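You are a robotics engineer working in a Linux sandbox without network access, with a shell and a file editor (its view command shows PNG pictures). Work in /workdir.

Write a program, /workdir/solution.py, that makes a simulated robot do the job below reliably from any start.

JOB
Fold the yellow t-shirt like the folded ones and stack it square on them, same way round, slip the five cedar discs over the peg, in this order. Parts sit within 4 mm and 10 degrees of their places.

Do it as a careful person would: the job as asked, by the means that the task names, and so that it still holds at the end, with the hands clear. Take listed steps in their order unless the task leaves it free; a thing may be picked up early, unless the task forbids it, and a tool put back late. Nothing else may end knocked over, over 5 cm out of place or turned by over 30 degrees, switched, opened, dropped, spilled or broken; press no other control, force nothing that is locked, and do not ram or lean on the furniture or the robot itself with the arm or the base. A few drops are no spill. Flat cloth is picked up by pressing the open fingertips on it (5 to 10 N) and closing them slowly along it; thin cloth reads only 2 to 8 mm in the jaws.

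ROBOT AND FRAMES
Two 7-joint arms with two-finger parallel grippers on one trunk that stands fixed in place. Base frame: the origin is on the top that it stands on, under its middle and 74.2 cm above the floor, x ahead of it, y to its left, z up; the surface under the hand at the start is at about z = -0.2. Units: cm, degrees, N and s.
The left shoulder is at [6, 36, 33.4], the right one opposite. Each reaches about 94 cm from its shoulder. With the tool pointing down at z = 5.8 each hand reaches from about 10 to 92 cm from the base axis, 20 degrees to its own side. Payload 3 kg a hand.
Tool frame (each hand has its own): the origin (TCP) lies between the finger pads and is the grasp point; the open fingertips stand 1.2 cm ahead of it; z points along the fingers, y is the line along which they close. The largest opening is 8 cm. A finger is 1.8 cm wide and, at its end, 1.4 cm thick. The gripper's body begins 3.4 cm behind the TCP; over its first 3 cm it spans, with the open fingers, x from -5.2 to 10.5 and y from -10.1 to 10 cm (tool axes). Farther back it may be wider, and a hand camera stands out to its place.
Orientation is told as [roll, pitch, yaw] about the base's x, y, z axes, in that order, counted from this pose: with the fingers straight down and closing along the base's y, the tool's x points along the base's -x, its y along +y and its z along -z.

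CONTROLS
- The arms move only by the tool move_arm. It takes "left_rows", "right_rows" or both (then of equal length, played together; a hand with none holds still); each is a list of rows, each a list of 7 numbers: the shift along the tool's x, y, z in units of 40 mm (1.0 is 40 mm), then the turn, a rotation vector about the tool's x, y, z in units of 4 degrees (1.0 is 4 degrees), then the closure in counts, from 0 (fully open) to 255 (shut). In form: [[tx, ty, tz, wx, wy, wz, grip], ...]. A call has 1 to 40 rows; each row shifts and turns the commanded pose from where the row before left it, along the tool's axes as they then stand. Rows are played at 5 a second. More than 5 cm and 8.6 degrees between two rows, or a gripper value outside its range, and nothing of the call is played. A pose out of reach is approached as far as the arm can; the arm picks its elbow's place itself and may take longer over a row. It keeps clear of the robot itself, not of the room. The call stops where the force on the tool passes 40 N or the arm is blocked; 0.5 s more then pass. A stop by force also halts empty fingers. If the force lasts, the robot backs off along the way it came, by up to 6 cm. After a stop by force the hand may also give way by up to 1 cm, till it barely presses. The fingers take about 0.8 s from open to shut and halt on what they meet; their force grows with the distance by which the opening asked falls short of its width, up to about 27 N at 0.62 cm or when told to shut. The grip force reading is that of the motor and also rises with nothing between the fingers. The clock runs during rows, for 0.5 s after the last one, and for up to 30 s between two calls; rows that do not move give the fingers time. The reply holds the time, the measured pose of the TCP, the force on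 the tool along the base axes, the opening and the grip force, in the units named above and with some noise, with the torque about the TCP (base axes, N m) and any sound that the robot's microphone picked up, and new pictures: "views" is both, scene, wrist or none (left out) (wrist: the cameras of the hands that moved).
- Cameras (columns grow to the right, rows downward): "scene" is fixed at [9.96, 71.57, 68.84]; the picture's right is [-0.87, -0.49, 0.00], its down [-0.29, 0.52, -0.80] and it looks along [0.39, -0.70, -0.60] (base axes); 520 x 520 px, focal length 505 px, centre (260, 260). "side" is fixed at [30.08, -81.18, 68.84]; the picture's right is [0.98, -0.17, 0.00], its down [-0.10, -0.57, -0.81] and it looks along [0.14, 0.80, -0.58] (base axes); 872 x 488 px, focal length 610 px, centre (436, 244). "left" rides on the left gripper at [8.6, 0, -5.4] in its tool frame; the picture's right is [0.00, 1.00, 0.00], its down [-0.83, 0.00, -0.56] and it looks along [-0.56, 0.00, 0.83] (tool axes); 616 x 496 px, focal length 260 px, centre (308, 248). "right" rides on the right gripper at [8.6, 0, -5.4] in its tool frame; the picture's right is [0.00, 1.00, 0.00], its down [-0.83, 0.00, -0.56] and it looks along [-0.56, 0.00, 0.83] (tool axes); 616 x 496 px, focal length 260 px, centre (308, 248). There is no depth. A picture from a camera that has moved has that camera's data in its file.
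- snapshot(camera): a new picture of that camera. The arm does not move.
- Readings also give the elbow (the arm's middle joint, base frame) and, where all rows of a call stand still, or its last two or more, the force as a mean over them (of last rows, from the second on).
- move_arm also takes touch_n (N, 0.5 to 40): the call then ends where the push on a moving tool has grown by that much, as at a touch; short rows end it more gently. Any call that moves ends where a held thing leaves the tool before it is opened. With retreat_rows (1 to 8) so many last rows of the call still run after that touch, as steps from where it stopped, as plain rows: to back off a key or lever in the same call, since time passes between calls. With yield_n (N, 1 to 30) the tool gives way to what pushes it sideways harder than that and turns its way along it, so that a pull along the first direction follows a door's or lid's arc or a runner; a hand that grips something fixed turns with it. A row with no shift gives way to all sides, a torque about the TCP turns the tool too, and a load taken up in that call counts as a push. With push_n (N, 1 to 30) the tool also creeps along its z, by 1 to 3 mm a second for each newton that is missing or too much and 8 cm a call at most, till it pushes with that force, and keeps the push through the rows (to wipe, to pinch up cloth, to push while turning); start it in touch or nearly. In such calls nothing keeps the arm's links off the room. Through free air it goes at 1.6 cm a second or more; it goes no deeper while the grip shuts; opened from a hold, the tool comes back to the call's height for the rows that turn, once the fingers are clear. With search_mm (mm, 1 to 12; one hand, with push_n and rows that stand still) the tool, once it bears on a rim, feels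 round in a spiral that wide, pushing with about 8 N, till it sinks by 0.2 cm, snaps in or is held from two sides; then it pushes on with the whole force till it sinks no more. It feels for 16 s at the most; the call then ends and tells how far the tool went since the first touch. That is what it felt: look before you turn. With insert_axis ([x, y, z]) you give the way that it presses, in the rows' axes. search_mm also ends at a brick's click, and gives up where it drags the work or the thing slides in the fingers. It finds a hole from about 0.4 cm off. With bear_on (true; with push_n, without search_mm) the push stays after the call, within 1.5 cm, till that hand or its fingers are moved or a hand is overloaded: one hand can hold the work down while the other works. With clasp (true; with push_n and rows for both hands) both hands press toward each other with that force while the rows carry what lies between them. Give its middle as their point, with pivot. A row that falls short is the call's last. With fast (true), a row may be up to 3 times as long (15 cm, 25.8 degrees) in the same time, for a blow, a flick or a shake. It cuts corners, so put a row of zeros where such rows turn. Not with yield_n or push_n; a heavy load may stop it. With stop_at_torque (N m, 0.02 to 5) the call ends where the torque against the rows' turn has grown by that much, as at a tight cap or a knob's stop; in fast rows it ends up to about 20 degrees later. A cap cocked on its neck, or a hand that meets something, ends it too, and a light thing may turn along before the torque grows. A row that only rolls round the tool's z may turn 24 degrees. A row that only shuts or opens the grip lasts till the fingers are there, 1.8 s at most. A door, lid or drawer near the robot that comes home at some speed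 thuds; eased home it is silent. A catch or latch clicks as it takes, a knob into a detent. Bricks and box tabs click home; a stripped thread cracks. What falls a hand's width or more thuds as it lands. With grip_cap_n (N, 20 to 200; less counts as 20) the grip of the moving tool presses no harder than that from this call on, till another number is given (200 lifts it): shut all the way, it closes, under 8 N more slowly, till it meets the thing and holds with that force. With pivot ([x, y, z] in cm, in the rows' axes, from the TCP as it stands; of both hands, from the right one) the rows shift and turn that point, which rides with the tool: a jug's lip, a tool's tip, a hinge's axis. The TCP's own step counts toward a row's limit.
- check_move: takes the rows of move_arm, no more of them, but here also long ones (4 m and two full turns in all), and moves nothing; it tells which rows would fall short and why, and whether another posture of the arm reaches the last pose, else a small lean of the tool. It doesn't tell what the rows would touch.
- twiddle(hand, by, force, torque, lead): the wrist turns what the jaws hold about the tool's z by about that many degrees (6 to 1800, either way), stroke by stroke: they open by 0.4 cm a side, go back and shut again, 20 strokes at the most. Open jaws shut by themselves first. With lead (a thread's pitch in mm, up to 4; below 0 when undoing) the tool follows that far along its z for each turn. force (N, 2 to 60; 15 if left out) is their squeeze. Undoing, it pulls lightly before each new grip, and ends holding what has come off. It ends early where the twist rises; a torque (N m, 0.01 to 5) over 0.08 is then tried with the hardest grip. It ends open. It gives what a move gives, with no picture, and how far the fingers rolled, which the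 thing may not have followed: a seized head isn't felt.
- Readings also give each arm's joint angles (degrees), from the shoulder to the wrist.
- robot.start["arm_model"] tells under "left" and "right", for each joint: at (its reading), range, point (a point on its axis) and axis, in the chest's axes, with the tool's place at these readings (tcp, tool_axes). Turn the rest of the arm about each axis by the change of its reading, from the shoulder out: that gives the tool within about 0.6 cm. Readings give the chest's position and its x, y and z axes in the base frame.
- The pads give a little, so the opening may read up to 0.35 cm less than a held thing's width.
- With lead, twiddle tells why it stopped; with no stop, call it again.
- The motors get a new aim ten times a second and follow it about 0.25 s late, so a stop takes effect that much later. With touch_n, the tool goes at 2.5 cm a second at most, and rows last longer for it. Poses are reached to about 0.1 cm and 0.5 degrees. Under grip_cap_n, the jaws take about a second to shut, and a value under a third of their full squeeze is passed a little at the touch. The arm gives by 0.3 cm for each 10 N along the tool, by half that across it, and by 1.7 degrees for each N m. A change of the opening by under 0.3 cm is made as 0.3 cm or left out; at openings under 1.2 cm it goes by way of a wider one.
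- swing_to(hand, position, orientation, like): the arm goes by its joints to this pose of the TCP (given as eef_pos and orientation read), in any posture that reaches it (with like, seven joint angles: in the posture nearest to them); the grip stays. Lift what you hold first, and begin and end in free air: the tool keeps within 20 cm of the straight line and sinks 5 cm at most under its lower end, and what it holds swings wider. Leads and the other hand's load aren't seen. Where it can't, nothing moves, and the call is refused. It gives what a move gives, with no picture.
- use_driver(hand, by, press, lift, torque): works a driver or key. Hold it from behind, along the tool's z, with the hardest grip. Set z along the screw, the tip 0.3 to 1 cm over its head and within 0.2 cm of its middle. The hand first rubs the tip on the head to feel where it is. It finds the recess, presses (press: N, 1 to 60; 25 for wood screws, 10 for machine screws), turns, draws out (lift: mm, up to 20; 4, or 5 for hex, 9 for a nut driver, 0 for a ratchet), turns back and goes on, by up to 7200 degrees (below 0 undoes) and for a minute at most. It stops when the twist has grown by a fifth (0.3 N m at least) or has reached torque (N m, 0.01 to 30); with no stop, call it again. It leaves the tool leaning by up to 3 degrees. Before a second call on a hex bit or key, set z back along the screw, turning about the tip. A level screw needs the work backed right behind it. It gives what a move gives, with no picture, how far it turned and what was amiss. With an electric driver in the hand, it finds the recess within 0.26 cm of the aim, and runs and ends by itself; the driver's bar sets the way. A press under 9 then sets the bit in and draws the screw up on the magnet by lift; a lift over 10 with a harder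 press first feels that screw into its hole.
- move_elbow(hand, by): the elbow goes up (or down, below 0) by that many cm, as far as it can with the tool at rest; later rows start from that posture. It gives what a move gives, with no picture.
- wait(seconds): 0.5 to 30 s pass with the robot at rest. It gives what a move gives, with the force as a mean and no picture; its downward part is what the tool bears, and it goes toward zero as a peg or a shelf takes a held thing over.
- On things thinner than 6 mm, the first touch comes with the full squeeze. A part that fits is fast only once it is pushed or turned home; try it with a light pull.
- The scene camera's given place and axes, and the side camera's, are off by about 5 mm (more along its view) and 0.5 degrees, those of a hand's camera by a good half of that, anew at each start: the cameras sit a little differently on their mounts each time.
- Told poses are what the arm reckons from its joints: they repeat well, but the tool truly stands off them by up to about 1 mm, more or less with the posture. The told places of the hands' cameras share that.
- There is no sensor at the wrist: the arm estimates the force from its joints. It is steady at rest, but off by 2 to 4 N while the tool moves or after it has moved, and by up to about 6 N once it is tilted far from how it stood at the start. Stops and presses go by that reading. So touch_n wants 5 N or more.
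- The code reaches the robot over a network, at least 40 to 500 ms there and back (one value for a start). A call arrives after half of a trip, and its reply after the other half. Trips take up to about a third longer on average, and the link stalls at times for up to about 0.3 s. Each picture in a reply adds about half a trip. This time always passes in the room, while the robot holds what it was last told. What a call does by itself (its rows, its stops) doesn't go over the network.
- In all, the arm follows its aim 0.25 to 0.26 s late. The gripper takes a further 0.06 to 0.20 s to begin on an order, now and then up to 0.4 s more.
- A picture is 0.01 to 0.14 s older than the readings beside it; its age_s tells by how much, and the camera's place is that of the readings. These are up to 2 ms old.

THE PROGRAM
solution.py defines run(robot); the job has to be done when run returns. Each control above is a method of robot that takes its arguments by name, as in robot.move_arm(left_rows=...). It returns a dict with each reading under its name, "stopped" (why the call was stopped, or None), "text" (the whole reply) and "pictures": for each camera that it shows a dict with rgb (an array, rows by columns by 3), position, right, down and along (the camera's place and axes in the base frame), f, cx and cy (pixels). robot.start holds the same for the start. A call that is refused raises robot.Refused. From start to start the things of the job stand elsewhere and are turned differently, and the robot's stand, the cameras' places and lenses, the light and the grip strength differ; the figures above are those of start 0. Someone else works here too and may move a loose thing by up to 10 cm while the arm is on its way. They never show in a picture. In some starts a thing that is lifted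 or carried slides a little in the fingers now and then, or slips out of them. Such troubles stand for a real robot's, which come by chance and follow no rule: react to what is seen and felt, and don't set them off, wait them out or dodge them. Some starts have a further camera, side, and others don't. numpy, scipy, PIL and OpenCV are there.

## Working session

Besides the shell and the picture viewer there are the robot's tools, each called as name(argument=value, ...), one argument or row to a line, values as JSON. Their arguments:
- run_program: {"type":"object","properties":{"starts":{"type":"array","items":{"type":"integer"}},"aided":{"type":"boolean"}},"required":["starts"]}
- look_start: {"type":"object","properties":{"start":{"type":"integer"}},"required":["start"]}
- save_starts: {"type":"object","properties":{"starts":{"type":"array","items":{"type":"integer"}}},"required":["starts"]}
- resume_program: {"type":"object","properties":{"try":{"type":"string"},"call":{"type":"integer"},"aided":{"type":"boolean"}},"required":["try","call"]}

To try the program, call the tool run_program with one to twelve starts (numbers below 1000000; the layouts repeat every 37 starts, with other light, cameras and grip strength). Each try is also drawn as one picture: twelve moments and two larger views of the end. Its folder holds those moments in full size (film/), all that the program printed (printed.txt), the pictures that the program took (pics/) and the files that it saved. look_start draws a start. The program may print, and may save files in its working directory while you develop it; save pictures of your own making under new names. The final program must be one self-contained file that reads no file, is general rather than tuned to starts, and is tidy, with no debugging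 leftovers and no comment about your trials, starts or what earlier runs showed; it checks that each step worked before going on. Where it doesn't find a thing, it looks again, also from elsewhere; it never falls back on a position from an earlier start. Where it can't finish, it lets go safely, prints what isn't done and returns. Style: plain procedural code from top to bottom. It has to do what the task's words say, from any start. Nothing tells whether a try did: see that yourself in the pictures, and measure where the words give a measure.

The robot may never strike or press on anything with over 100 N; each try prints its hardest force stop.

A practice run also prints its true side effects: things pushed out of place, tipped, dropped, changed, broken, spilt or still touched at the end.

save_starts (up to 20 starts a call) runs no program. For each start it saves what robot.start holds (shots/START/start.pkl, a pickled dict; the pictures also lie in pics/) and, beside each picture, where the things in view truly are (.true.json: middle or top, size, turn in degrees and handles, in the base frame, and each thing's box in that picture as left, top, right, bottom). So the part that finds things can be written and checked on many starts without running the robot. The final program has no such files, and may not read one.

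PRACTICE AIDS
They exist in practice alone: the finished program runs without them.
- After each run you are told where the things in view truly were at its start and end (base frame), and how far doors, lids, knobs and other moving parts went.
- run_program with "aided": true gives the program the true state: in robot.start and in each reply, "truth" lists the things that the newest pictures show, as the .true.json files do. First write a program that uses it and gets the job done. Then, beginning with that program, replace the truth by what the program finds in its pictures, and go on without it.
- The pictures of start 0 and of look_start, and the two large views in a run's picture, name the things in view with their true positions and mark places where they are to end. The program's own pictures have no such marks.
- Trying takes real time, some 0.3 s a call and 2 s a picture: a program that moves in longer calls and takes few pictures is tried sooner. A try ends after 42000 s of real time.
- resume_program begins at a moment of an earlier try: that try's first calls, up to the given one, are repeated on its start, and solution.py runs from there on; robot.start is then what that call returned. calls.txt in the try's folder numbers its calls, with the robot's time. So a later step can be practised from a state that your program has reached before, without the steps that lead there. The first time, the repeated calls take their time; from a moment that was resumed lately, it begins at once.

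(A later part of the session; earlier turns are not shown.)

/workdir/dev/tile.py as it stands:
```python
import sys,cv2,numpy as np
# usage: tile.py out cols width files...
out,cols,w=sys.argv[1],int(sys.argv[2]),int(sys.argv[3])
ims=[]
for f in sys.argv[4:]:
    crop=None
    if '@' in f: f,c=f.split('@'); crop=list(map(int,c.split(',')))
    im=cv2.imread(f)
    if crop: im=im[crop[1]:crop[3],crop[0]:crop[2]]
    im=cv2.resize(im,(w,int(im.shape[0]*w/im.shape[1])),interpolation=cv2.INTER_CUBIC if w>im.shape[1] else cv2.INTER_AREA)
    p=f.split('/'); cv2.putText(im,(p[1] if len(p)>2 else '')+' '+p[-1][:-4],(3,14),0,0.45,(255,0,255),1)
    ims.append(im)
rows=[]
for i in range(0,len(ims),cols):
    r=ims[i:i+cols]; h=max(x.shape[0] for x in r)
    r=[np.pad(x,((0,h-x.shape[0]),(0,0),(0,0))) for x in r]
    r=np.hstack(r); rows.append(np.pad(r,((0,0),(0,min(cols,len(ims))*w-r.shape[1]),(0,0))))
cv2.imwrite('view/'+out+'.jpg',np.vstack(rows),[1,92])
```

run_program(
  starts=[407,413,416,420,421,424,431,435,436,439,409,428],
  aided=true,
)

```text
start 407: the program ran to its end; ended at 356 s after 133 calls; force stops 0; side effects: none; picture: runs/025_start407/film.png
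truly, at the start (base frame, cm): yellow t-shirt middle [60.0, -36.0, 2.5], its own corners (two of the hem, then the upper outer ends) [[56.8, -37.1, 0.3], [59.3, -37.8, -0.4], [65.7, -44.7, -0.4], [57.5, -26.0, -0.4]], the middle of its top edge [64.4, -34.4, -0.4], 21% lying open; cedar disc middle [30.3, -2.8, 0.9], turned 84.0 degrees; cedar disc middle [28.7, 7.2, 1.1], turned 96.0 degrees; cedar disc middle [28.0, 13.8, 1.1], turned 96.0 degrees; cedar disc middle [27.4, 20.4, 1.1], turned 96.0 degrees; cedar disc middle [22.7, 29.6, 0.8], turned 67.0 degrees; folded green t-shirt middle [55.0, 21.5, 3.4], turned 97.0 degrees; folded blue t-shirt middle [55.0, 22.4, 1.3], turned 94.0 degrees; washing board middle [50.8, 21.6, 4.3], turned 96.0 degrees; orange towel middle [59.0, 49.4, 2.0], its own corners [[58.5, 57.5, 0.0], [49.4, 46.6, 0.9], [68.5, 45.3, -0.2], [55.1, 55.1, 4.8]], 24% lying open; cedar board middle [28.0, 13.8, -0.1], turned 96.0 degrees
truly, at the end (base frame, cm): yellow t-shirt middle [55.8, 20.4, 6.0], its own corners (two of the hem, then the upper outer ends) [[48.6, 17.6, 4.8], [50.6, 26.4, 4.6], [50.4, 19.9, 6.4], [50.7, 20.1, 4.8]], the middle of its top edge [42.7, 16.6, 3.5], 30% lying open; cedar disc middle [30.3, -2.8, 0.9], turned 85.0 degrees; cedar disc middle [28.6, 7.2, 1.1], turned 96.0 degrees; cedar disc middle [28.0, 13.8, 1.1], turned 96.0 degrees; cedar disc middle [27.3, 20.4, 1.1], turned 96.0 degrees; cedar disc middle [22.7, 29.6, 0.8], turned 67.0 degrees; folded green t-shirt middle [55.0, 21.5, 3.4], turned 97.0 degrees; folded blue t-shirt middle [55.0, 22.4, 1.3], turned 94.0 degrees; washing board middle [50.8, 21.6, 4.3], turned 96.0 degrees; orange towel middle [59.0, 49.4, 2.0], its own corners [[58.5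, 57.5, 0.0], [49.4, 46.6, 0.9], [68.5, 45.3, -0.2], [55.1, 55.1, 4.8]], 24% lying open

start 413: the program ran to its end; ended at 557 s after 186 calls; force stops 3, the hardest at 54 N; side effects: none; picture: runs/025_start413/film.png
truly, at the start (base frame, cm): yellow t-shirt middle [35.0, -57.4, 2.7], its own corners (two of the hem, then the upper outer ends) [[31.6, -57.5, 0.4], [33.8, -58.9, -0.3], [37.8, -67.4, -0.3], [35.5, -47.1, -0.2]], the middle of its top edge [39.7, -57.2, -0.2], 22% lying open; cedar disc middle [11.7, -15.9, 1.2], turned 86.0 degrees; cedar disc middle [12.2, -9.3, 1.2], turned 86.0 degrees; cedar disc middle [12.7, -2.7, 1.2], turned 86.0 degrees; cedar disc middle [13.2, 3.9, 1.2], turned 86.0 degrees; cedar disc middle [13.6, 10.5, 1.2], turned 86.0 degrees; folded green t-shirt middle [40.7, 0.0, 3.5], turned 87.0 degrees; folded blue t-shirt middle [40.9, 0.8, 1.4], turned 85.0 degrees; washing board middle [36.7, 0.8, 4.4], turned 86.0 degrees; orange towel middle [49.5, 26.8, 2.1], its own corners [[50.4, 34.8, 0.1], [39.6, 25.6, 1.1], [58.1, 21.1, -0.1], [46.5, 33.1, 5.0]], 24% lying open
truly, at the end (base frame, cm): yellow t-shirt middle [41.1, -36.3, 0.4], its own corners (two of the hem, then the upper outer ends) [[54.0, -18.2, -0.2], [30.0, -16.2, -0.2], [20.1, -43.8, 0.1], [45.3, -45.3, -0.1]], the middle of its top edge [42.3, -55.1, 1.9], 74% lying open; cedar disc middle [11.7, -15.9, 1.2], turned 86.0 degrees; cedar disc middle [12.2, -9.3, 1.2], turned 86.0 degrees; cedar disc middle [12.7, -2.7, 1.2], turned 86.0 degrees; cedar disc middle [13.2, 3.9, 1.2], turned 86.0 degrees; cedar disc middle [13.6, 10.5, 1.2], turned 86.0 degrees; folded green t-shirt middle [40.7, 0.0, 3.5], turned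 87.0 degrees; folded blue t-shirt middle [40.9, 0.8, 1.4], turned 85.0 degrees; washing board middle [36.7, 0.8, 4.4], turned 86.0 degrees; orange towel middle [49.5, 26.8, 2.1], its own corners [[50.4, 34.8, 0.1], [39.6, 25.6, 1.1], [58.1, 21.1, -0.1], [46.5, 33.1, 5.0]], 24% lying open
Not done: the shirt isn't folded and stacked, and the discs aren't on the peg.

start 416: the program ran to its end; ended at 584 s after 204 calls; force stops 1, the hardest at 54 N; side effects: none; picture: runs/025_start416/film.png
truly, at the start (base frame, cm): yellow t-shirt middle [36.7, -63.5, 2.8], its own corners (two of the hem, then the upper outer ends) [[33.4, -64.3, 0.5], [35.9, -65.2, -0.2], [41.6, -72.7, -0.2], [35.0, -53.3, -0.1]], the middle of its top edge [41.2, -62.2, -0.1], 21% lying open; cedar disc middle [6.8, -15.6, 1.1], turned 154.0 degrees; cedar disc middle [12.0, -9.1, 1.3], turned 40.0 degrees; cedar disc middle [11.4, -2.9, 1.3], turned 85.0 degrees; cedar disc middle [13.8, -15.9, 1.1], turned 76.0 degrees; cedar disc middle [9.3, 12.1, 1.0], turned 129.0 degrees; folded green t-shirt middle [39.0, -2.6, 3.6], turned 85.0 degrees; folded blue t-shirt middle [39.2, -1.7, 1.5], turned 83.0 degrees; washing board middle [35.0, -1.7, 4.5], turned 84.0 degrees; orange towel middle [48.5, 24.0, 2.2], its own corners [[49.7, 31.9, 0.2], [38.6, 23.1, 1.2], [57.0, 18.1, 0.0], [45.8, 30.3, 5.1]], 24% lying open
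truly, at the end (base frame, cm): yellow t-shirt middle [39.6, -3.9, 6.2], its own corners (two of the hem, then the upper outer ends) [[32.4, -5.4, 4.8], [34.8, -1.4, 4.9], [33.5, -3.6, 6.2], [33.9, -1.5, 5.0]], the middle of its top edge [26.9, -3.5, 4.6], 30% lying open; cedar disc middle [6.8, -15.6, 1.1], turned 154.0 degrees; cedar disc middle [12.0, -9.1, 1.3], turned 40.0 degrees; cedar disc middle [11.4, -2.9, 1.3], turned 85.0 degrees; cedar disc middle [13.7, -16.0, 1.1], turned 84.0 degrees; cedar disc middle [9.3, 12.1, 1.0], turned 129.0 degrees; folded green t-shirt middle [39.0, -2.6, 3.6], turned 86.0 degrees; folded blue t-shirt middle [39.2, -1.7, 1.5], turned 83.0 degrees; washing board middle [35.0, -1.7, 4.5], turned 84.0 degrees; orange towel middle [48.5, 24.0, 2.2], its own corners [[49.7, 31.9, 0.2], [38.6, 23.1, 1.2], [57.0, 18.1, 0.0], [45.8, 30.3, 5.1]], 24% lying open

start 420: the program ran to its end; ended at 430 s after 149 calls; force stops 0; side effects: none; picture: runs/025_start420/film.png
truly, at the start (base frame, cm): yellow t-shirt middle [37.9, -43.0, 2.3], its own corners (two of the hem, then the upper outer ends) [[34.5, -43.0, 0.1], [36.7, -44.5, -0.6], [40.5, -53.1, -0.6], [38.7, -32.7, -0.6]], the middle of its top edge [42.6, -42.9, -0.6], 21% lying open; cedar disc middle [14.6, -7.1, 0.7], turned -147.0 degrees; cedar disc middle [10.9, -0.1, 0.9], turned 93.0 degrees; cedar disc middle [7.9, 6.9, 0.9], turned 120.0 degrees; cedar disc middle [10.2, 13.1, 0.9], turned 93.0 degrees; cedar disc middle [7.9, 19.8, 0.9], turned -133.0 degrees; folded green t-shirt middle [37.8, 13.0, 3.2], turned 94.0 degrees; folded blue t-shirt middle [37.8, 13.8, 1.1], turned 92.0 degrees; washing board middle [33.7, 13.3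, 4.1], turned 93.0 degrees
truly, at the end (base frame, cm): yellow t-shirt middle [39.1, 11.5, 5.8], its own corners (two of the hem, then the upper outer ends) [[29.6, 6.5, 5.7], [32.4, 14.7, 5.6], [34.0, 15.5, 5.9], [33.9, 14.2, 5.0]], the middle of its top edge [27.3, 10.2, 4.8], 29% lying open; cedar disc middle [14.6, -7.1, 0.7], turned -147.0 degrees; cedar disc middle [10.9, -0.1, 0.9], turned 93.0 degrees; cedar disc middle [7.9, 6.9, 0.9], turned 120.0 degrees; cedar disc middle [10.2, 13.1, 0.9], turned 93.0 degrees; cedar disc middle [7.9, 19.8, 0.9], turned -133.0 degrees; folded green t-shirt middle [37.8, 13.0, 3.2], turned 94.0 degrees; folded blue t-shirt middle [37.8, 13.8, 1.1], turned 92.0 degrees; washing board middle [33.7, 13.3, 4.1], turned 93.0 degrees; orange towel middle [43.1, 40.7, 1.8], its own corners [[43.0, 48.7, -0.2], [33.4, 38.3, 0.7], [52.4, 36.2, -0.4], [39.4, 46.5, 4.6]], 24% lying open

start 421: the program ran to its end; ended at 307 s after 130 calls; force stops 0; side effects: none; picture: runs/025_start421/film.png
truly, at the start (base frame, cm): yellow t-shirt middle [63.8, -30.7, 2.9], its own corners (two of the hem, then the upper outer ends) [[61.8, -33.4, 0.6], [64.3, -32.5, -0.1], [73.5, -34.5, -0.1], [56.0, -23.9, 0.0]], the middle of its top edge [66.5, -26.8, 0.0], 21% lying open; cedar disc middle [15.6, -6.0, 1.4], turned -133.0 degrees; cedar disc middle [12.3, -0.9, 1.4], turned -121.0 degrees; cedar disc middle [11.1, 5.0, 1.4], turned 121.0 degrees; cedar disc middle [7.7, 10.7, 1.4], turned 121.0 degrees; cedar disc middle [3.5, 14.5, 1.4], turned -155.0 degrees; folded green t-shirt middle [32.2, 23.5, 3.7], turned 122.0 degrees; folded blue t-shirt middle [31.9, 24.2, 1.6], turned 119.0 degrees
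truly, at the end (base frame, cm): yellow t-shirt middle [32.5, 26.7, 6.3], its own corners (two of the hem, then the upper outer ends) [[29.1, 21.9, 4.9], [23.2, 29.9, 3.7], [25.7, 23.3, 5.3], [28.7, 24.5, 7.8]], the middle of its top edge [22.1, 20.7, 4.9], 30% lying open; cedar disc middle [15.6, -6.0, 1.4], turned -133.0 degrees; cedar disc middle [12.3, -0.9, 1.4], turned -121.0 degrees; cedar disc middle [11.1, 5.0, 1.4], turned 121.0 degrees; cedar disc middle [7.7, 10.7, 1.4], turned 121.0 degrees; cedar disc middle [3.5, 14.5, 1.4], turned -155.0 degrees; folded green t-shirt middle [32.3, 23.5, 3.7], turned 122.0 degrees; folded blue t-shirt middle [31.9, 24.2, 1.6], turned 119.0 degrees; washing board middle [28.5, 21.8, 4.6], turned 121.0 degrees; orange towel middle [24.1, 50.4, 2.3], its own corners [[20.2, 57.5, 0.3], [16.6, 43.8, 1.3], [34.4, 50.7, 0.1], [18.1, 53.9, 5.2]], 24% lying open

start 424: the program ran to its end; ended at 432 s after 175 calls; force stops 1, the hardest at 42 N; side effects: none; picture: runs/025_start424/film.png
truly, at the start (base frame, cm): yellow t-shirt middle [50.1, -37.2, 2.4], its own corners (two of the hem, then the upper outer ends) [[46.7, -37.3, 0.2], [48.9, -38.8, -0.5], [52.7, -47.3, -0.5], [50.8, -26.9, -0.5]], the middle of its top edge [54.8, -37.1, -0.4], 22% lying open; cedar disc middle [30.2, 9.8, 1.0], turned 78.0 degrees; cedar disc middle [31.6, 16.3, 1.0], turned 78.0 degrees; cedar disc middle [33.0, 22.7, 1.0], turned 78.0 degrees; cedar disc middle [34.4, 29.2, 1.0], turned 78.0 degrees; cedar disc middle [35.8, 35.6, 1.0], turned 78.0 degrees; folded green t-shirt middle [61.0, 21.7, 3.3], turned 79.0 degrees; washing board middle [57.1, 23.1, 4.2], turned 78.0 degrees; folded blue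 t-shirt middle [61.3, 22.5, 1.2], turned 76.0 degrees; cedar board middle [33.0, 22.7, -0.2], turned 78.0 degrees; orange towel middle [73.5, 47.0, 1.9], its own corners [[75.5, 54.8, -0.1], [63.5, 47.3, 0.9], [81.2, 40.2, -0.3], [71.5, 53.7, 4.7]], 24% lying open
truly, at the end (base frame, cm): yellow t-shirt middle [49.6, -11.0, 0.2], its own corners (two of the hem, then the upper outer ends) [[46.9, -36.1, -0.5], [66.6, -25.3, -0.4], [66.0, 4.4, -0.4], [46.0, -3.9, -0.4]], the middle of its top edge [40.3, 6.7, 0.3], 76% lying open; cedar disc middle [30.2, 9.8, 1.0], turned 78.0 degrees; cedar disc middle [31.6, 16.3, 1.0], turned 78.0 degrees; cedar disc middle [33.0, 22.7, 1.0], turned 78.0 degrees; cedar disc middle [34.4, 29.2, 1.0], turned 78.0 degrees; cedar disc middle [35.8, 35.6, 1.0], turned 78.0 degrees; folded green t-shirt middle [61.0, 21.7, 3.3], turned 79.0 degrees; washing board middle [57.1, 23.1, 4.2], turned 78.0 degrees; folded blue t-shirt middle [61.3, 22.5, 1.2], turned 76.0 degrees; cedar board middle [33.0, 22.7, -0.2], turned 78.0 degrees
Not done: the shirt isn't folded and stacked, and the discs aren't on the peg.

start 431: the program ran to its end; ended at 506 s after 165 calls; force stops 0; side effects: none; picture: runs/025_start431/film.png
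truly, at the start (base frame, cm): yellow t-shirt middle [39.7, -71.0, 3.0], its own corners (two of the hem, then the upper outer ends) [[36.4, -71.6, 0.8], [38.8, -72.7, 0.1], [44.1, -80.4, 0.1], [38.7, -60.7, 0.2]], the middle of its top edge [44.3, -70.0, 0.2], 22% lying open; cedar disc middle [20.4, -20.0, 1.6], turned 75.0 degrees; cedar disc middle [22.1, -13.6, 1.6], turned 75.0 degrees; cedar disc middle [20.2, -5.6, 1.3], turned 142.0 degrees; cedar disc middle [25.5, -0.8, 1.6], turned 75.0 degrees; cedar disc middle [27.6, 9.2, 1.4], turned 88.0 degrees; folded green t-shirt middle [51.8, -9.5, 3.9], turned 76.0 degrees; folded blue t-shirt middle [52.1, -8.7, 1.8], turned 74.0 degrees; washing board middle [47.9, -7.9, 4.8], turned 75.0 degrees; orange towel middle [65.4, 15.2, 2.5], its own corners [[67.8, 22.9, 0.5], [55.4, 15.9, 1.5], [72.8, 8.0, 0.3], [63.7, 21.9, 5.3]], 24% lying open; cedar board middle [23.8, -7.2, 0.4], turned 75.0 degrees
truly, at the end (base frame, cm): yellow t-shirt middle [42.0, -43.6, 0.6], its own corners (two of the hem, then the upper outer ends) [[52.9, -22.0, 0.2], [29.7, -24.3, 0.2], [20.6, -49.3, 0.8], [47.4, -54.9, 0.1]], the middle of its top edge [42.6, -63.3, 1.3], 81% lying open; cedar disc middle [11.0, -17.2, 0.8], turned 56.0 degrees; cedar disc middle [21.7, -13.6, 1.6], turned 75.0 degrees; cedar disc middle [20.0, -5.6, 1.3], turned 141.0 degrees; cedar disc middle [25.1, -0.9, 1.6], turned 75.0 degrees; cedar disc middle [27.5, 9.2, 1.3], turned 85.0 degrees; folded green t-shirt middle [51.8, -9.4, 3.9], turned 76.0 degrees; folded blue t-shirt middle [52.1, -8.7, 1.8], turned 74.0 degrees; washing board middle [47.9, -7.9, 4.8], turned 75.0 degrees; slate holder middle [42.8, -64.0, -14.8], turned -105.0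 degrees; cedar board middle [23.4, -7.2, 0.4], turned 75.0 degrees; orange towel middle [65.4, 15.2, 2.5], its own corners [[67.8, 22.9, 0.5], [55.4, 15.9, 1.5], [72.8, 8.0, 0.3], [63.7, 21.9, 5.3]], 24% lying open
Not done: the shirt isn't folded and stacked, and the discs aren't on the peg.

start 435: the program ran to its end; ended at 418 s after 150 calls; force stops 0; side effects: none; picture: runs/025_start435/film.png
truly, at the start (base frame, cm): yellow t-shirt middle [38.6, -65.0, 2.6], its own corners (two of the hem, then the upper outer ends) [[35.2, -65.6, 0.4], [37.7, -66.7, -0.3], [42.9, -74.5, -0.3], [37.5, -54.7, -0.2]], the middle of its top edge [43.2, -64.0, -0.2], 21% lying open; cedar disc middle [13.7, -15.6, 1.2], turned 79.0 degrees; cedar disc middle [15.0, -9.1, 1.2], turned 79.0 degrees; cedar disc middle [16.9, -1.5, 1.2], turned 9.0 degrees; cedar disc middle [20.2, 3.8, 1.2], turned -19.0 degrees; cedar disc middle [18.7, 10.3, 1.2], turned 79.0 degrees; folded green t-shirt middle [44.2, -2.9, 3.5], turned 80.0 degrees; folded blue t-shirt middle [44.5, -2.1, 1.4], turned 78.0 degrees; washing board middle [40.3, -1.7, 4.4], turned 79.0 degrees; orange towel middle [56.1, 22.6, 2.1], its own corners [[57.9, 30.5, 0.1], [46.1, 22.7, 1.1], [64.0, 16.0, -0.1], [53.9, 29.2, 4.9]], 24% lying open
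truly, at the end (base frame, cm): yellow t-shirt middle [44.3, -2.7, 6.1], its own corners (two of the hem, then the upper outer ends) [[35.3, -5.8, 5.0], [36.1, 7.6, 6.2], [39.3, -2.3, 5.5], [40.7, -2.4, 5.0]], the middle of its top edge [33.5, -0.6, 4.7], 29% lying open; cedar disc middle [13.7, -15.6, 1.2], turned 79.0 degrees; cedar disc middle [15.0, -9.1, 1.2], turned 79.0 degrees; cedar disc middle [16.9, -1.5, 1.2], turned 9.0 degrees; cedar disc middle [20.2, 3.8, 1.2], turned -19.0 degrees; cedar disc middle [18.7, 10.3, 1.2], turned 79.0 degrees; folded green t-shirt middle [44.2, -2.9, 3.5], turned 80.0 degrees; folded blue t-shirt middle [44.5, -2.1, 1.4], turned 78.0 degrees; washing board middle [40.3, -1.7, 4.4], turned 79.0 degrees; orange towel middle [56.1, 22.6, 2.1], its own corners [[57.9, 30.5, 0.1], [46.1, 22.7, 1.1], [64.0, 16.0, -0.1], [53.9, 29.2, 4.9]], 24% lying open
Not done: the shirt isn't folded and stacked, and the discs aren't on the peg.

start 436: the program ran to its end; ended at 455 s after 174 calls; force stops 1, the hardest at 42 N; side effects: none; picture: runs/025_start436/film.png
truly, at the start (base frame, cm): yellow t-shirt middle [26.1, -35.5, 2.4], its own corners (two of the hem, then the upper outer ends) [[22.8, -34.6, 0.2], [24.5, -36.6, -0.5], [25.8, -45.9, -0.5], [29.7, -25.8, -0.5]], the middle of its top edge [30.6, -36.6, -0.5], 21% lying open; cedar disc middle [21.1, 11.8, 1.0], turned -153.0 degrees; cedar disc middle [28.6, 17.3, 1.0], turned -179.0 degrees; cedar disc middle [27.6, 27.6, 0.7], turned -45.0 degrees; cedar disc middle [35.3, 30.2, 1.0], turned -71.0 degrees; cedar disc middle [37.7, 37.9, 0.8], turned 153.0 degrees; folded green t-shirt middle [55.9, 13.8, 3.3], turned 61.0 degrees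; washing board middle [52.6, 16.3, 4.2], turned 60.0 degrees; folded blue t-shirt middle [56.4, 14.5, 1.2], turned 58.0 degrees; cedar board middle [29.6, 23.5, -0.2], turned 60.0 degrees; orange towel middle [75.6, 34.0, 1.8], its own corners [[80.0, 40.8, -0.2], [66.2, 37.3, 0.8], [80.9, 25.1, -0.4], [75.8, 40.9, 4.7]], 24% lying open
truly, at the end (base frame, cm): yellow t-shirt middle [56.5, 12.7, 5.9], its own corners (two of the hem, then the upper outer ends) [[43.9, 13.5, 4.5], [56.3, 22.7, 4.5], [50.7, 14.8, 6.4], [58.4, 14.4, 5.9]], the middle of its top edge [47.2, 19.0, 4.5], 29% lying open; cedar disc middle [21.1, 11.8, 1.0], turned -153.0 degrees; cedar disc middle [28.6, 17.3, 1.0], turned -179.0 degrees; cedar disc middle [27.6, 27.6, 0.7], turned -45.0 degrees; cedar disc middle [35.3, 30.2, 1.0], turned -71.0 degrees; cedar disc middle [37.7, 37.9, 0.8], turned 153.0 degrees; folded green t-shirt middle [55.9, 13.8, 3.3], turned 61.0 degrees; folded blue t-shirt middle [56.4, 14.5, 1.2], turned 58.0 degrees; washing board middle [52.6, 16.3, 4.2], turned 60.0 degrees; orange towel middle [75.6, 34.0, 1.8], its own corners [[80.0, 40.8, -0.2], [66.2, 37.3, 0.8], [80.9, 25.1, -0.4], [75.8, 40.9, 4.7]], 24% lying open

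start 439: the program ran to its end; ended at 442 s after 190 calls; force stops 0; side effects: none; picture: runs/025_start439/film.png
truly, at the start (base frame, cm): yellow t-shirt middle [55.3, -56.3, 2.2], its own corners (two of the hem, then the upper outer ends) [[52.4, -58.1, -0.1], [55.0, -58.2, -0.8], [62.7, -63.6, -0.8], [50.6, -47.1, -0.7]], the middle of its top edge [59.2, -53.8, -0.7], 22% lying open; cedar disc middle [25.9, -19.7, 0.5], turned -82.0 degrees; cedar disc middle [29.3, -8.1, 0.7], turned 179.0 degrees; cedar disc middle [28.1, -3.0, 0.7], turned 88.0 degrees; cedar disc middle [25.1, 4.3, 0.6], turned 32.0 degrees; cedar disc middle [27.0, 11.8, 0.7], turned -178.0 degrees; folded green t-shirt middle [55.9, 0.8, 3.0], turned 89.0 degrees; folded blue t-shirt middle [56.0, 1.7, 0.9], turned 86.0 degrees; washing board middle [51.8, 1.5, 3.9], turned 88.0 degrees; cedar board middle [28.1, -3.0, -0.5], turned 88.0 degrees; orange towel middle [63.8, 27.9, 1.6], its own corners [[64.5, 35.9, -0.4], [53.9, 26.4, 0.6], [72.6, 22.5, -0.6], [60.7, 34.1, 4.5]], 24% lying open
truly, at the end (base frame, cm): yellow t-shirt middle [56.3, 0.6, 5.6], its own corners (two of the hem, then the upper outer ends) [[46.9, -5.8, 4.2], [47.5, 6.1, 5.3], [51.6, 0.8, 6.0], [51.6, 0.9, 4.6]], the middle of its top edge [45.7, 1.2, 4.2], 29% lying open; cedar disc middle [23.8, -20.6, -0.1], turned -76.0 degrees; cedar disc middle [29.3, -8.1, 0.7], turned 179.0 degrees; cedar disc middle [28.1, -3.0, 0.7], turned 88.0 degrees; cedar disc middle [25.1, 4.3, 0.6], turned 32.0 degrees; cedar disc middle [27.0, 11.8, 0.7], turned -178.0 degrees; folded green t-shirt middle [55.9, 0.8, 3.0], turned 89.0 degrees; folded blue t-shirt middle [56.0, 1.7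, 0.9], turned 86.0 degrees; washing board middle [51.8, 1.5, 3.9], turned 88.0 degrees; orange towel middle [63.8, 27.9, 1.6], its own corners [[64.5, 35.9, -0.4], [53.9, 26.4, 0.6], [72.6, 22.5, -0.6], [60.7, 34.1, 4.5]], 24% lying open

start 409: the program ran to its end; ended at 376 s after 150 calls; force stops 0; side effects: none; picture: runs/025_start409/film.png
truly, at the start (base frame, cm): yellow t-shirt middle [53.7, -46.2, 2.9], its own corners (two of the hem, then the upper outer ends) [[50.6, -47.4, 0.7], [53.2, -48.0, 0.0], [59.8, -54.6, 0.0], [50.6, -36.3, 0.0]], the middle of its top edge [58.0, -44.3, 0.1], 21% lying open; cedar disc middle [14.8, -10.4, 1.5], turned -159.0 degrees; cedar disc middle [16.1, -2.0, 1.5], turned 99.0 degrees; cedar disc middle [11.4, 4.9, 1.3], turned -139.0 degrees; cedar disc middle [14.0, 11.0, 1.5], turned 99.0 degrees; cedar disc middle [13.7, 20.1, 1.5], turned -64.0 degrees; folded green t-shirt middle [41.5, 13.7, 3.8], turned 100.0 degrees; folded blue t-shirt middle [41.5, 14.6, 1.7], turned 98.0 degrees; washing board middle [37.4, 13.6, 4.7], turned 99.0 degrees
truly, at the end (base frame, cm): yellow t-shirt middle [42.8, 13.4, 6.6], its own corners (two of the hem, then the upper outer ends) [[35.5, 11.5, 5.0], [37.3, 15.4, 5.1], [35.5, 15.7, 5.1], [37.4, 14.3, 6.6]], the middle of its top edge [30.6, 10.8, 5.0], 27% lying open; cedar disc middle [14.8, -10.4, 1.5], turned -159.0 degrees; cedar disc middle [16.1, -2.0, 1.5], turned 99.0 degrees; cedar disc middle [11.4, 4.9, 1.3], turned -139.0 degrees; cedar disc middle [14.0, 11.0, 1.5], turned 99.0 degrees; cedar disc middle [13.7, 20.1, 1.5], turned -64.0 degrees; folded green t-shirt middle [41.5, 13.7, 3.8], turned 100.0 degrees; folded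 blue t-shirt middle [41.5, 14.6, 1.7], turned 98.0 degrees; washing board middle [37.4, 13.6, 4.7], turned 99.0 degrees; orange towel middle [44.0, 41.8, 2.4], its own corners [[43.1, 49.8, 0.4], [34.6, 38.4, 1.4], [53.7, 38.3, 0.2], [39.7, 47.3, 5.2]], 24% lying open

start 428: the program ran to its end; ended at 313 s after 130 calls; force stops 0; side effects: none; picture: runs/025_start428/film.png
truly, at the start (base frame, cm): yellow t-shirt middle [47.9, -42.9, 2.2], its own corners (two of the hem, then the upper outer ends) [[45.6, -45.4, 0.0], [48.2, -44.8, -0.7], [57.0, -47.9, -0.7], [40.9, -35.3, -0.7]], the middle of its top edge [51.0, -39.4, -0.7], 21% lying open; cedar disc middle [14.2, -15.5, 0.5], turned -65.0 degrees; cedar disc middle [20.5, -12.8, 0.6], turned -57.0 degrees; cedar disc middle [14.8, 1.2, 0.8], turned 99.0 degrees; cedar disc middle [13.8, 7.7, 0.8], turned 99.0 degrees; cedar disc middle [10.0, 14.1, 0.8], turned -167.0 degrees; folded green t-shirt middle [41.3, 10.5, 3.1], turned 100.0 degrees; folded blue t-shirt middle [41.2, 11.3, 1.0], turned 98.0 degrees; washing board middle [37.1, 10.3, 4.0], turned 99.0 degrees
truly, at the end (base frame, cm): yellow t-shirt middle [41.7, 12.5, 5.9], its own corners (two of the hem, then the upper outer ends) [[35.8, 8.2, 4.5], [32.9, 13.5, 4.3], [37.6, 10.2, 5.2], [37.2, 10.8, 7.3]], the middle of its top edge [29.4, 11.4, 4.3], 28% lying open; cedar disc middle [14.2, -15.5, 0.5], turned -65.0 degrees; cedar disc middle [20.5, -12.8, 0.6], turned -57.0 degrees; cedar disc middle [14.8, 1.2, 0.8], turned 99.0 degrees; cedar disc middle [13.8, 7.7, 0.8], turned 99.0 degrees; cedar disc middle [10.0, 14.1, 0.8], turned -167.0 degrees; folded green t-shirt middle [41.3, 10.5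, 3.1], turned 100.0 degrees; folded blue t-shirt middle [41.2, 11.3, 1.0], turned 98.0 degrees; washing board middle [37.1, 10.3, 4.0], turned 99.0 degrees; orange towel middle [43.7, 38.5, 1.7], its own corners [[42.7, 46.5, -0.3], [34.3, 35.1, 0.6], [53.4, 35.0, -0.5], [39.4, 44.0, 4.5]], 24% lying open
```

```bash
cd /workdir && python3 dev/lg.py 025
```

```text
== 407 
o03 e1.34/-1 sleeves+1L c0 (117>96) r-33 
o04 e0.31/0 diagonal-1R c0 (67>104) r-33 swung r [8, 0, -8, 0, 1, 0, 0] 
o05 e0.24/-1 edge+1R c0 (141>113) r-41 
o06 CUT 
o07 e0.33/1 crease-1R c6 (112>81) r38 
o08 fold c2 (80>80) r-18 
o09 fold c3 (169>97) r21 {r:the arm is stretched} 
o10 FINAL fault 3.2 at [-0.8, -1.3] 5.0 size [25.6, 21.6] fill 0.84 {'top_z': 8.9}
== 409 swung r [-7, 0, 7, 0, 0, 0, 0] 
o02 swung r [12, 0, -12, 0, 0, 0, 0] 
o03 e1.23/0 sleeves+1L c1 (112>108) r-33 swung r [-23, 0, 22, 0, 1, 0, -1] 
o04 e0.21/0 diagonal+1L c0 (136>119) r-33 swung r [-24, 0, 24, 0, 0, 0, 0] 
o05 e0.20/-1 edge-1L c0 (70>111) r-42 swung r [-19, 0, 18, 0, 0, 0, 0] 
o06 e0.35/1 crease+1L c3 (108>104) r37 Lhand1.3@14 
o07 fold_second_side None 
o08 e0.30/1 crease-1L c15 (103>134) r-35 {l:the robot's body} {l:the other arm} 
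o09 fold c0 (136>136) r17 swung l [-10, 0, 9, 0, 0, 0, 0] 
o10 fold c1 (46>100) r20 swung l [-10, 0, 10, 0, 0, 0, 0] 
o11 FINAL fault 1.7 at [-0.2, -1.9] -5.0 size [23.6, 18.7] fill 0.89 {'top_z': 9.7}
== 413 
o02 swung r [8, 0, -8, 0, -1, 0, 0] 
o03 e1.30/0 sleeves+1L c2 (102>95) r-33 
o04 e0.18/0 diagonal-1R c2 (57>100) r-31 swung r [8, 0, -8, 0, 0, 0, 0] 
o05 e0.30/1 edge-1R c12 (141>88) r36 Rtip0.9@14 
o06 e0.27/1 edge+1R c8 (88>90) r-41 Ltip0.9@14 {stopped in row 5 (right hand): the force on the to} MISS[(l,0.23,1.6),(r,0.0,1.6)] 
o07 e0.33/1 edge+1R c6 (86>90) r-38 {stopped in row 4 (right hand): the force on the to} 
o08 e0.28/1 crease-1R c18 (91>78) r32 
o09 fold c0 (79>79) r-17 {stopped in row 6 (right hand): the force on the to} 
o10 fold c2309 (170>87) r20 Llim-8.8@1 Lreach-0.3@2 arms-0.6@4 REF {l:the arm is stretched} MISS[(l,6.99,7.0),(r,6.99,4.8)] stack_on_pile False 
o11 e0.86/-1 sleeves+1L c2 (60>88) r-33 
o12 e0.34/-1 edge-1R c13 (99>89) r36 Rtip0.9@14
== 416 
o03 e1.47/0 sleeves+1L c3 (88>92) r-32 Lpole1.3@14 
o04 e0.25/0 diagonal-1R c5 (50>104) r-33 
o05 e0.24/0 edge+1R c22 (147>92) r-41 Llim1.2@8 Ltip0.6@2 
o06 e0.40/1 crease-1R c28 (98>77) r33 Ltip0.9@14 swung r [7, 0, -8, 0, -1, 0, 1] 
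o07 fold c1 (78>78) r-17 {stopped in row 8 (right hand): the force on the to} 
o08 fold c26 (169>84) r20 Llim0.3@2 Lpole1.3@0 arms0.9@4 REF {stopped in row 23 (left hand): the arm was blocked} SWINGFAIL stack_on_pile False 
o09 e0.74/1 sleeves+1L c3 (99>92) r-32 
o10 e0.32/0 edge-1R c19 (70>87) r34 Rtip0.9@14 
o11 e0.29/1 crease-1R c31 (88>86) r33 Rtip0.9@14 
o12 fold c2 (86>86) r-17 
o13 fold c23 (176>84) r20 Lpole1.1@0 arms0.4@4 REF 
o14 FINAL fault 2.0 at [-0.5, -1.0] 0.5 size [23.8, 20.9] fill 0.88 {'top_z': 9.1}
== 420 
o03 e1.19/1 sleeves+1L c0 (93>113) r-33 swung r [18, 0, -18, 0, 1, 0, -1] {stopped in row 11 (left hand): the held thing left} 
o04 e1.38/1 sleeves+1L c0 (98>113) r-33 swung r [7, 0, -7, 0, 0, 0, 0] 
o05 e0.40/1 edge+1R c3 (83>115) r-41 
o06 e0.18/0 edge+1R c4 (112>113) r-42 
o07 e0.35/1 crease-1R c14 (111>86) r36 Ltip0.9@14 swung r [8, 0, -8, 0, 0, 0, 0] 
o08 fold c0 (87>87) r-17 
o09 fold c62 (178>93) r20 Llim-0.6@2 arms0.4@4 
o10 FINAL fault 3.4 at [-0.0, -0.2] 1.5 size [23.1, 22.5] fill 0.85 {'top_z': 8.0}
== 421 
o02 swung r [6, 0, -6, 0, 0, 0, 0] 
o03 e1.38/0 sleeves+1L c0 (123>104) r-33 
o04 e0.28/0 diagonal+1L c0 (144>132) r-33 
o05 CUT 
o06 e0.24/-1 edge-1L c0 (85>117) r-42 
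o07 CUT 
o08 e0.29/1 crease+1L c3 (115>118) r37 
o09 fold c0 (118>118) r-17 swung l [-6, 0, 6, 0, -2, 0, 1] 
o10 fold c4 (28>121) r21 swung r [9, 0, -9, 0, 2, 0, -2] 
o11 FINAL fault 4.6 at [0.5, 1.7] -8.0 size [24.1, 22.9] fill 0.84 {'top_z': 8.8}
== 424 swung r [7, 0, -8, 0, 0, 0, 0] 
o03 e1.51/1 sleeves+1L c0 (73>134) r-33 swung r [-8, 0, 9, 0, -1, 0, 1] 
o04 e0.28/0 diagonal-1R c0 (110>107) r-33 
o05 e0.20/-1 edge+1L c4 (-19>82) r42 
o06 e0.31/1 crease+1L c1 (81>112) r37 
o07 fold c0 (112>112) r-17 swung l [-8, 0, 7, 0, -2, 0, 2] {stopped in row 4 (left hand): the held thing left } fold_second_side None 
o08 CUT 
o09 e1.25/0 sleeves+1L c0 (137>131) r-33 swung r [-6, 0, 6, 0, -1, 0, 0] 
o10 e0.30/-1 edge-1L c2 (85>132) r-39 {r:the arm is stretched} 
o11 e0.56/1 crease+1L c1 (122>100) r37 swung l [-7, 0, 7, 0, -1, 0, 1] 
o12 fold_second_side None 
o13 e0.24/1 crease-1L c2 (89>103) r-37 swung l [-6, 0, 6, 0, -1, 0, 1] {stopped in row 8 (right hand): the force on the to} 
o14 fold_second_side None
== 428 swung r [-8, 0, 8, 0, 0, 0, 0] 
o03 e1.35/0 sleeves+1L c6 (110>104) r-33 Rtip0.9@14 swung r [-11, 0, 10, 0, 1, 0, -1] 
o04 e0.34/0 diagonal+1L c1 (146>109) r-33 REF 
o05 e0.27/0 edge-1L c0 (68>109) r-42 
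o06 e0.61/1 crease+1L c2 (105>111) r36 swung r [-9, 0, 9, 0, 0, 0, -1] 
o07 fold c0 (109>109) r-17 swung l [18, 0, -18, 0, 0, 0, 0] 
o08 fold c0 (18>101) r20 swung l [8, 0, -8, 0, 0, 0, 0] 
o09 FINAL fault 2.4 at [-0.7, 1.1] -5.5 size [23.4, 20.4] fill 0.88 {'top_z': 9.0}
== 431 swung r [6, 0, -6, 0, 0, 0, 1] 
o03 e1.14/1 sleeves+1L c5 (91>77) r-33 Ltip0.9@14 
o04 e0.24/0 diagonal-1R c8 (45>92) r-32 Ltip0.9@14 
o05 e0.24/-1 edge+1R c8 (138>88) r-41 Ltip0.9@14 
o06 e0.88/1 sleeves+1L c10 (144>79) r-33 Ltip0.9@2 REF 
o07 CUT 
o08 e0.94/0 sleeves+1L c41 (101>78) r-33 Rlim0.5@3 Rreach1.2@3 Rself1.0@1 Ltip0.9@14 swung l [-8, 0, 8, 0, -1, 0, 1] {r:joint 3, 7 at its end } 
o09 e1.16/0 
o10 e1.19/0 sleeves+1L c5 (88>77) r-33 Ltip0.9@14 
o11 e0.51/0 edge-1R c16 (52>90) r38 Ltip0.9@14 Rtip0.9@14
== 435 
o03 e1.17/-1 sleeves+1L c3 (86>89) r-31 
o04 e0.26/0 sleeves-1R c2 (90>91) r-31 swung r [9, 0, -10, 0, -1, 0, 1] 
o05 e0.30/0 diagonal-1R c2 (43>101) r-34 
o06 e0.21/0 edge+1R c4 (144>86) r-41 swung r [7, 0, -7, 0, -1, 0, 0] REF 
o07 e0.55/1 crease-1R c28 (83>86) r37 Rtip0.9@14 
o08 fold c2 (84>84) r-17 
o09 fold c19 (175>80) r20 Llim0.6@2 arms0.7@4 REF HOOK Traceback (most recent call last): File "solution.py", line 1515, in outer hook(out, *a, **k) ~~~~^^^^^^^^^^^^^^ File "solution.py", line 1673, in _ f, size = box_of(s["outline"], heading(pile[1])) ~^^^^^^^^^^^ TypeError: 'NoneType' object is not subscriptable 
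== 436 swung r [6, 0, -6, 0, 0, 0, 0] 
o01 swung r [-11, 0, 11, 0, 0, 0, 0] 
o02 {stopped in row 6 (right hand): the force on the to} 
o03 e1.18/0 sleeves+1L c2 (117>129) r-33 Lpole1.3@11 {l:the robot's body} 
o04 e0.66/0 diagonal-1R c2 (152>98) r-33 swung l [-6, 0, 6, 0, -1, 1, 0] {r:joint 4 at its end (1 } {l:joint 1 at its end (1 } 
o05 e0.17/-1 edge-1L c3 (-35>133) r-42 {l:the other arm} REF {l:the other arm} 
o06 e0.31/1 crease+1L c15 (132>141) r34 Rtip0.9@14 {l:the robot's body} 
o07 fold_second_side None 
o08 e0.27/1 crease-1R c40 (-43>57) r38 Ltip0.9@14 Rtip0.9@14 
o09 fold c10 (61>61) r-17 Rreach1.3@10 
o10 fold c0 (151>61) r21 
o11 FINAL fault 3.9 at [0.1, -0.6] -12.0 size [23.1, 21.2] fill 0.89 {'top_z': 9.0}
== 439 
o03 e1.30/0 sleeves+1L c0 (132>108) r-33 REF {l:the other arm} 
o04 e0.18/0 diagonal-1R c2 (73>109) r-33 
o05 CUT 
o06 e0.25/-1 edge+1R c1 (160>100) r-41 {l:the other arm} 
o07 e0.84/1 sleeves+1L c1 (155>103) r-33 REF 
o08 e0.21/-1 edge+1R c1 (153>100) r-41 
o09 e0.28/1 crease-1R c47 (106>80) r32 Lhand1.0@14 
o10 fold c1 (80>80) r-17 
o11 fold c7 (171>88) r20 arms0.8@4 REF 
o12 FINAL fault 3.6 at [-0.8, -0.3] 0.5 size [22.3, 22.9] fill 0.85 {'top_z': 8.2}
```

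```bash
cd /workdir && ls runs/025*/final*.png && python3 dev/tile.py fin 2 900 runs/025*/final*.png
```

```text
runs/025_start407/final1.png
runs/025_start409/final1.png
runs/025_start416/final1.png
runs/025_start420/final1.png
runs/025_start421/final1.png
runs/025_start428/final1.png
runs/025_start436/final1.png
runs/025_start439/final1.png
```

View /workdir/view/fin.jpg

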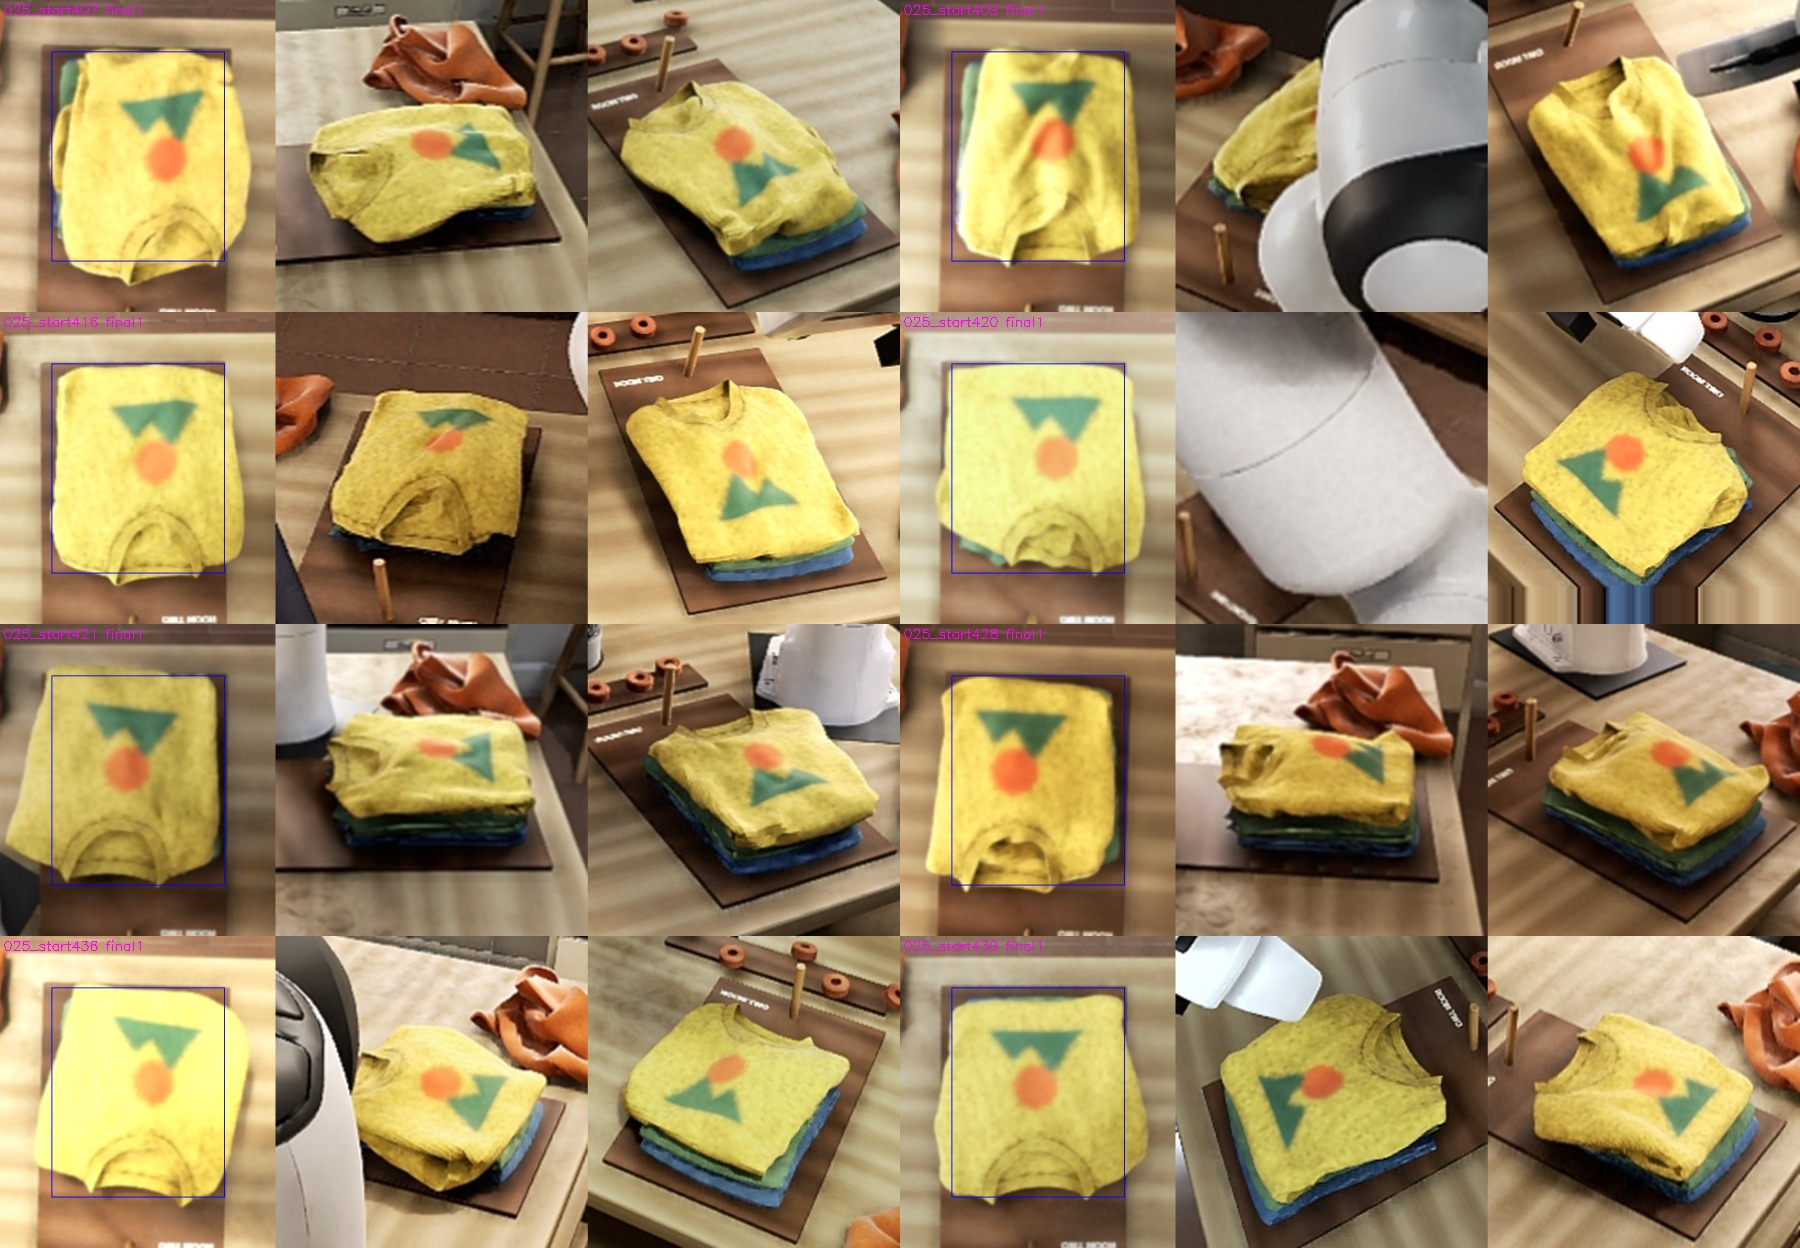

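```bash
cd /workdir && cat dev/tile.py; R=runs/025_start; python3 dev/tile.py st 4 470 ${R}407/o0[789].png ${R}409/o0[6789].png ${R}409/o10.png ${R}420/o0[789].png ${R}421/o0[89].png ${R}421/o10.png ${R}436/o0[6789].png ${R}436/o10.png ${R}439/o09.png ${R}439/o1[01].png ${R}428/o0[78].png
```

```text
import sys,cv2,numpy as np
# usage: tile.py out cols width files...
out,cols,w=sys.argv[1],int(sys.argv[2]),int(sys.argv[3])
ims=[]
for f in sys.argv[4:]:
    crop=None
    if '@' in f: f,c=f.split('@'); crop=list(map(int,c.split(',')))
    im=cv2.imread(f)
    if crop: im=im[crop[1]:crop[3],crop[0]:crop[2]]
    im=cv2.resize(im,(w,int(im.shape[0]*w/im.shape[1])),interpolation=cv2.INTER_CUBIC if w>im.shape[1] else cv2.INTER_AREA)
    p=f.split('/'); cv2.putText(im,(p[1] if len(p)>2 else '')+' '+p[-1][:-4],(3,14),0,0.45,(255,0,255),1)
    ims.append(im)
rows=[]
for i in range(0,len(ims),cols):
    r=ims[i:i+cols]; h=max(x.shape[0] for x in r)
    r=[np.pad(x,((0,h-x.shape[0]),(0,0),(0,0))) for x in r]
    r=np.hstack(r); rows.append(np.pad(r,((0,0),(0,min(cols,len(ims))*w-r.shape[1]),(0,0))))
cv2.imwrite('view/'+out+'.jpg',np.vstack(rows),[1,92])
```

View /workdir/view/st.jpg

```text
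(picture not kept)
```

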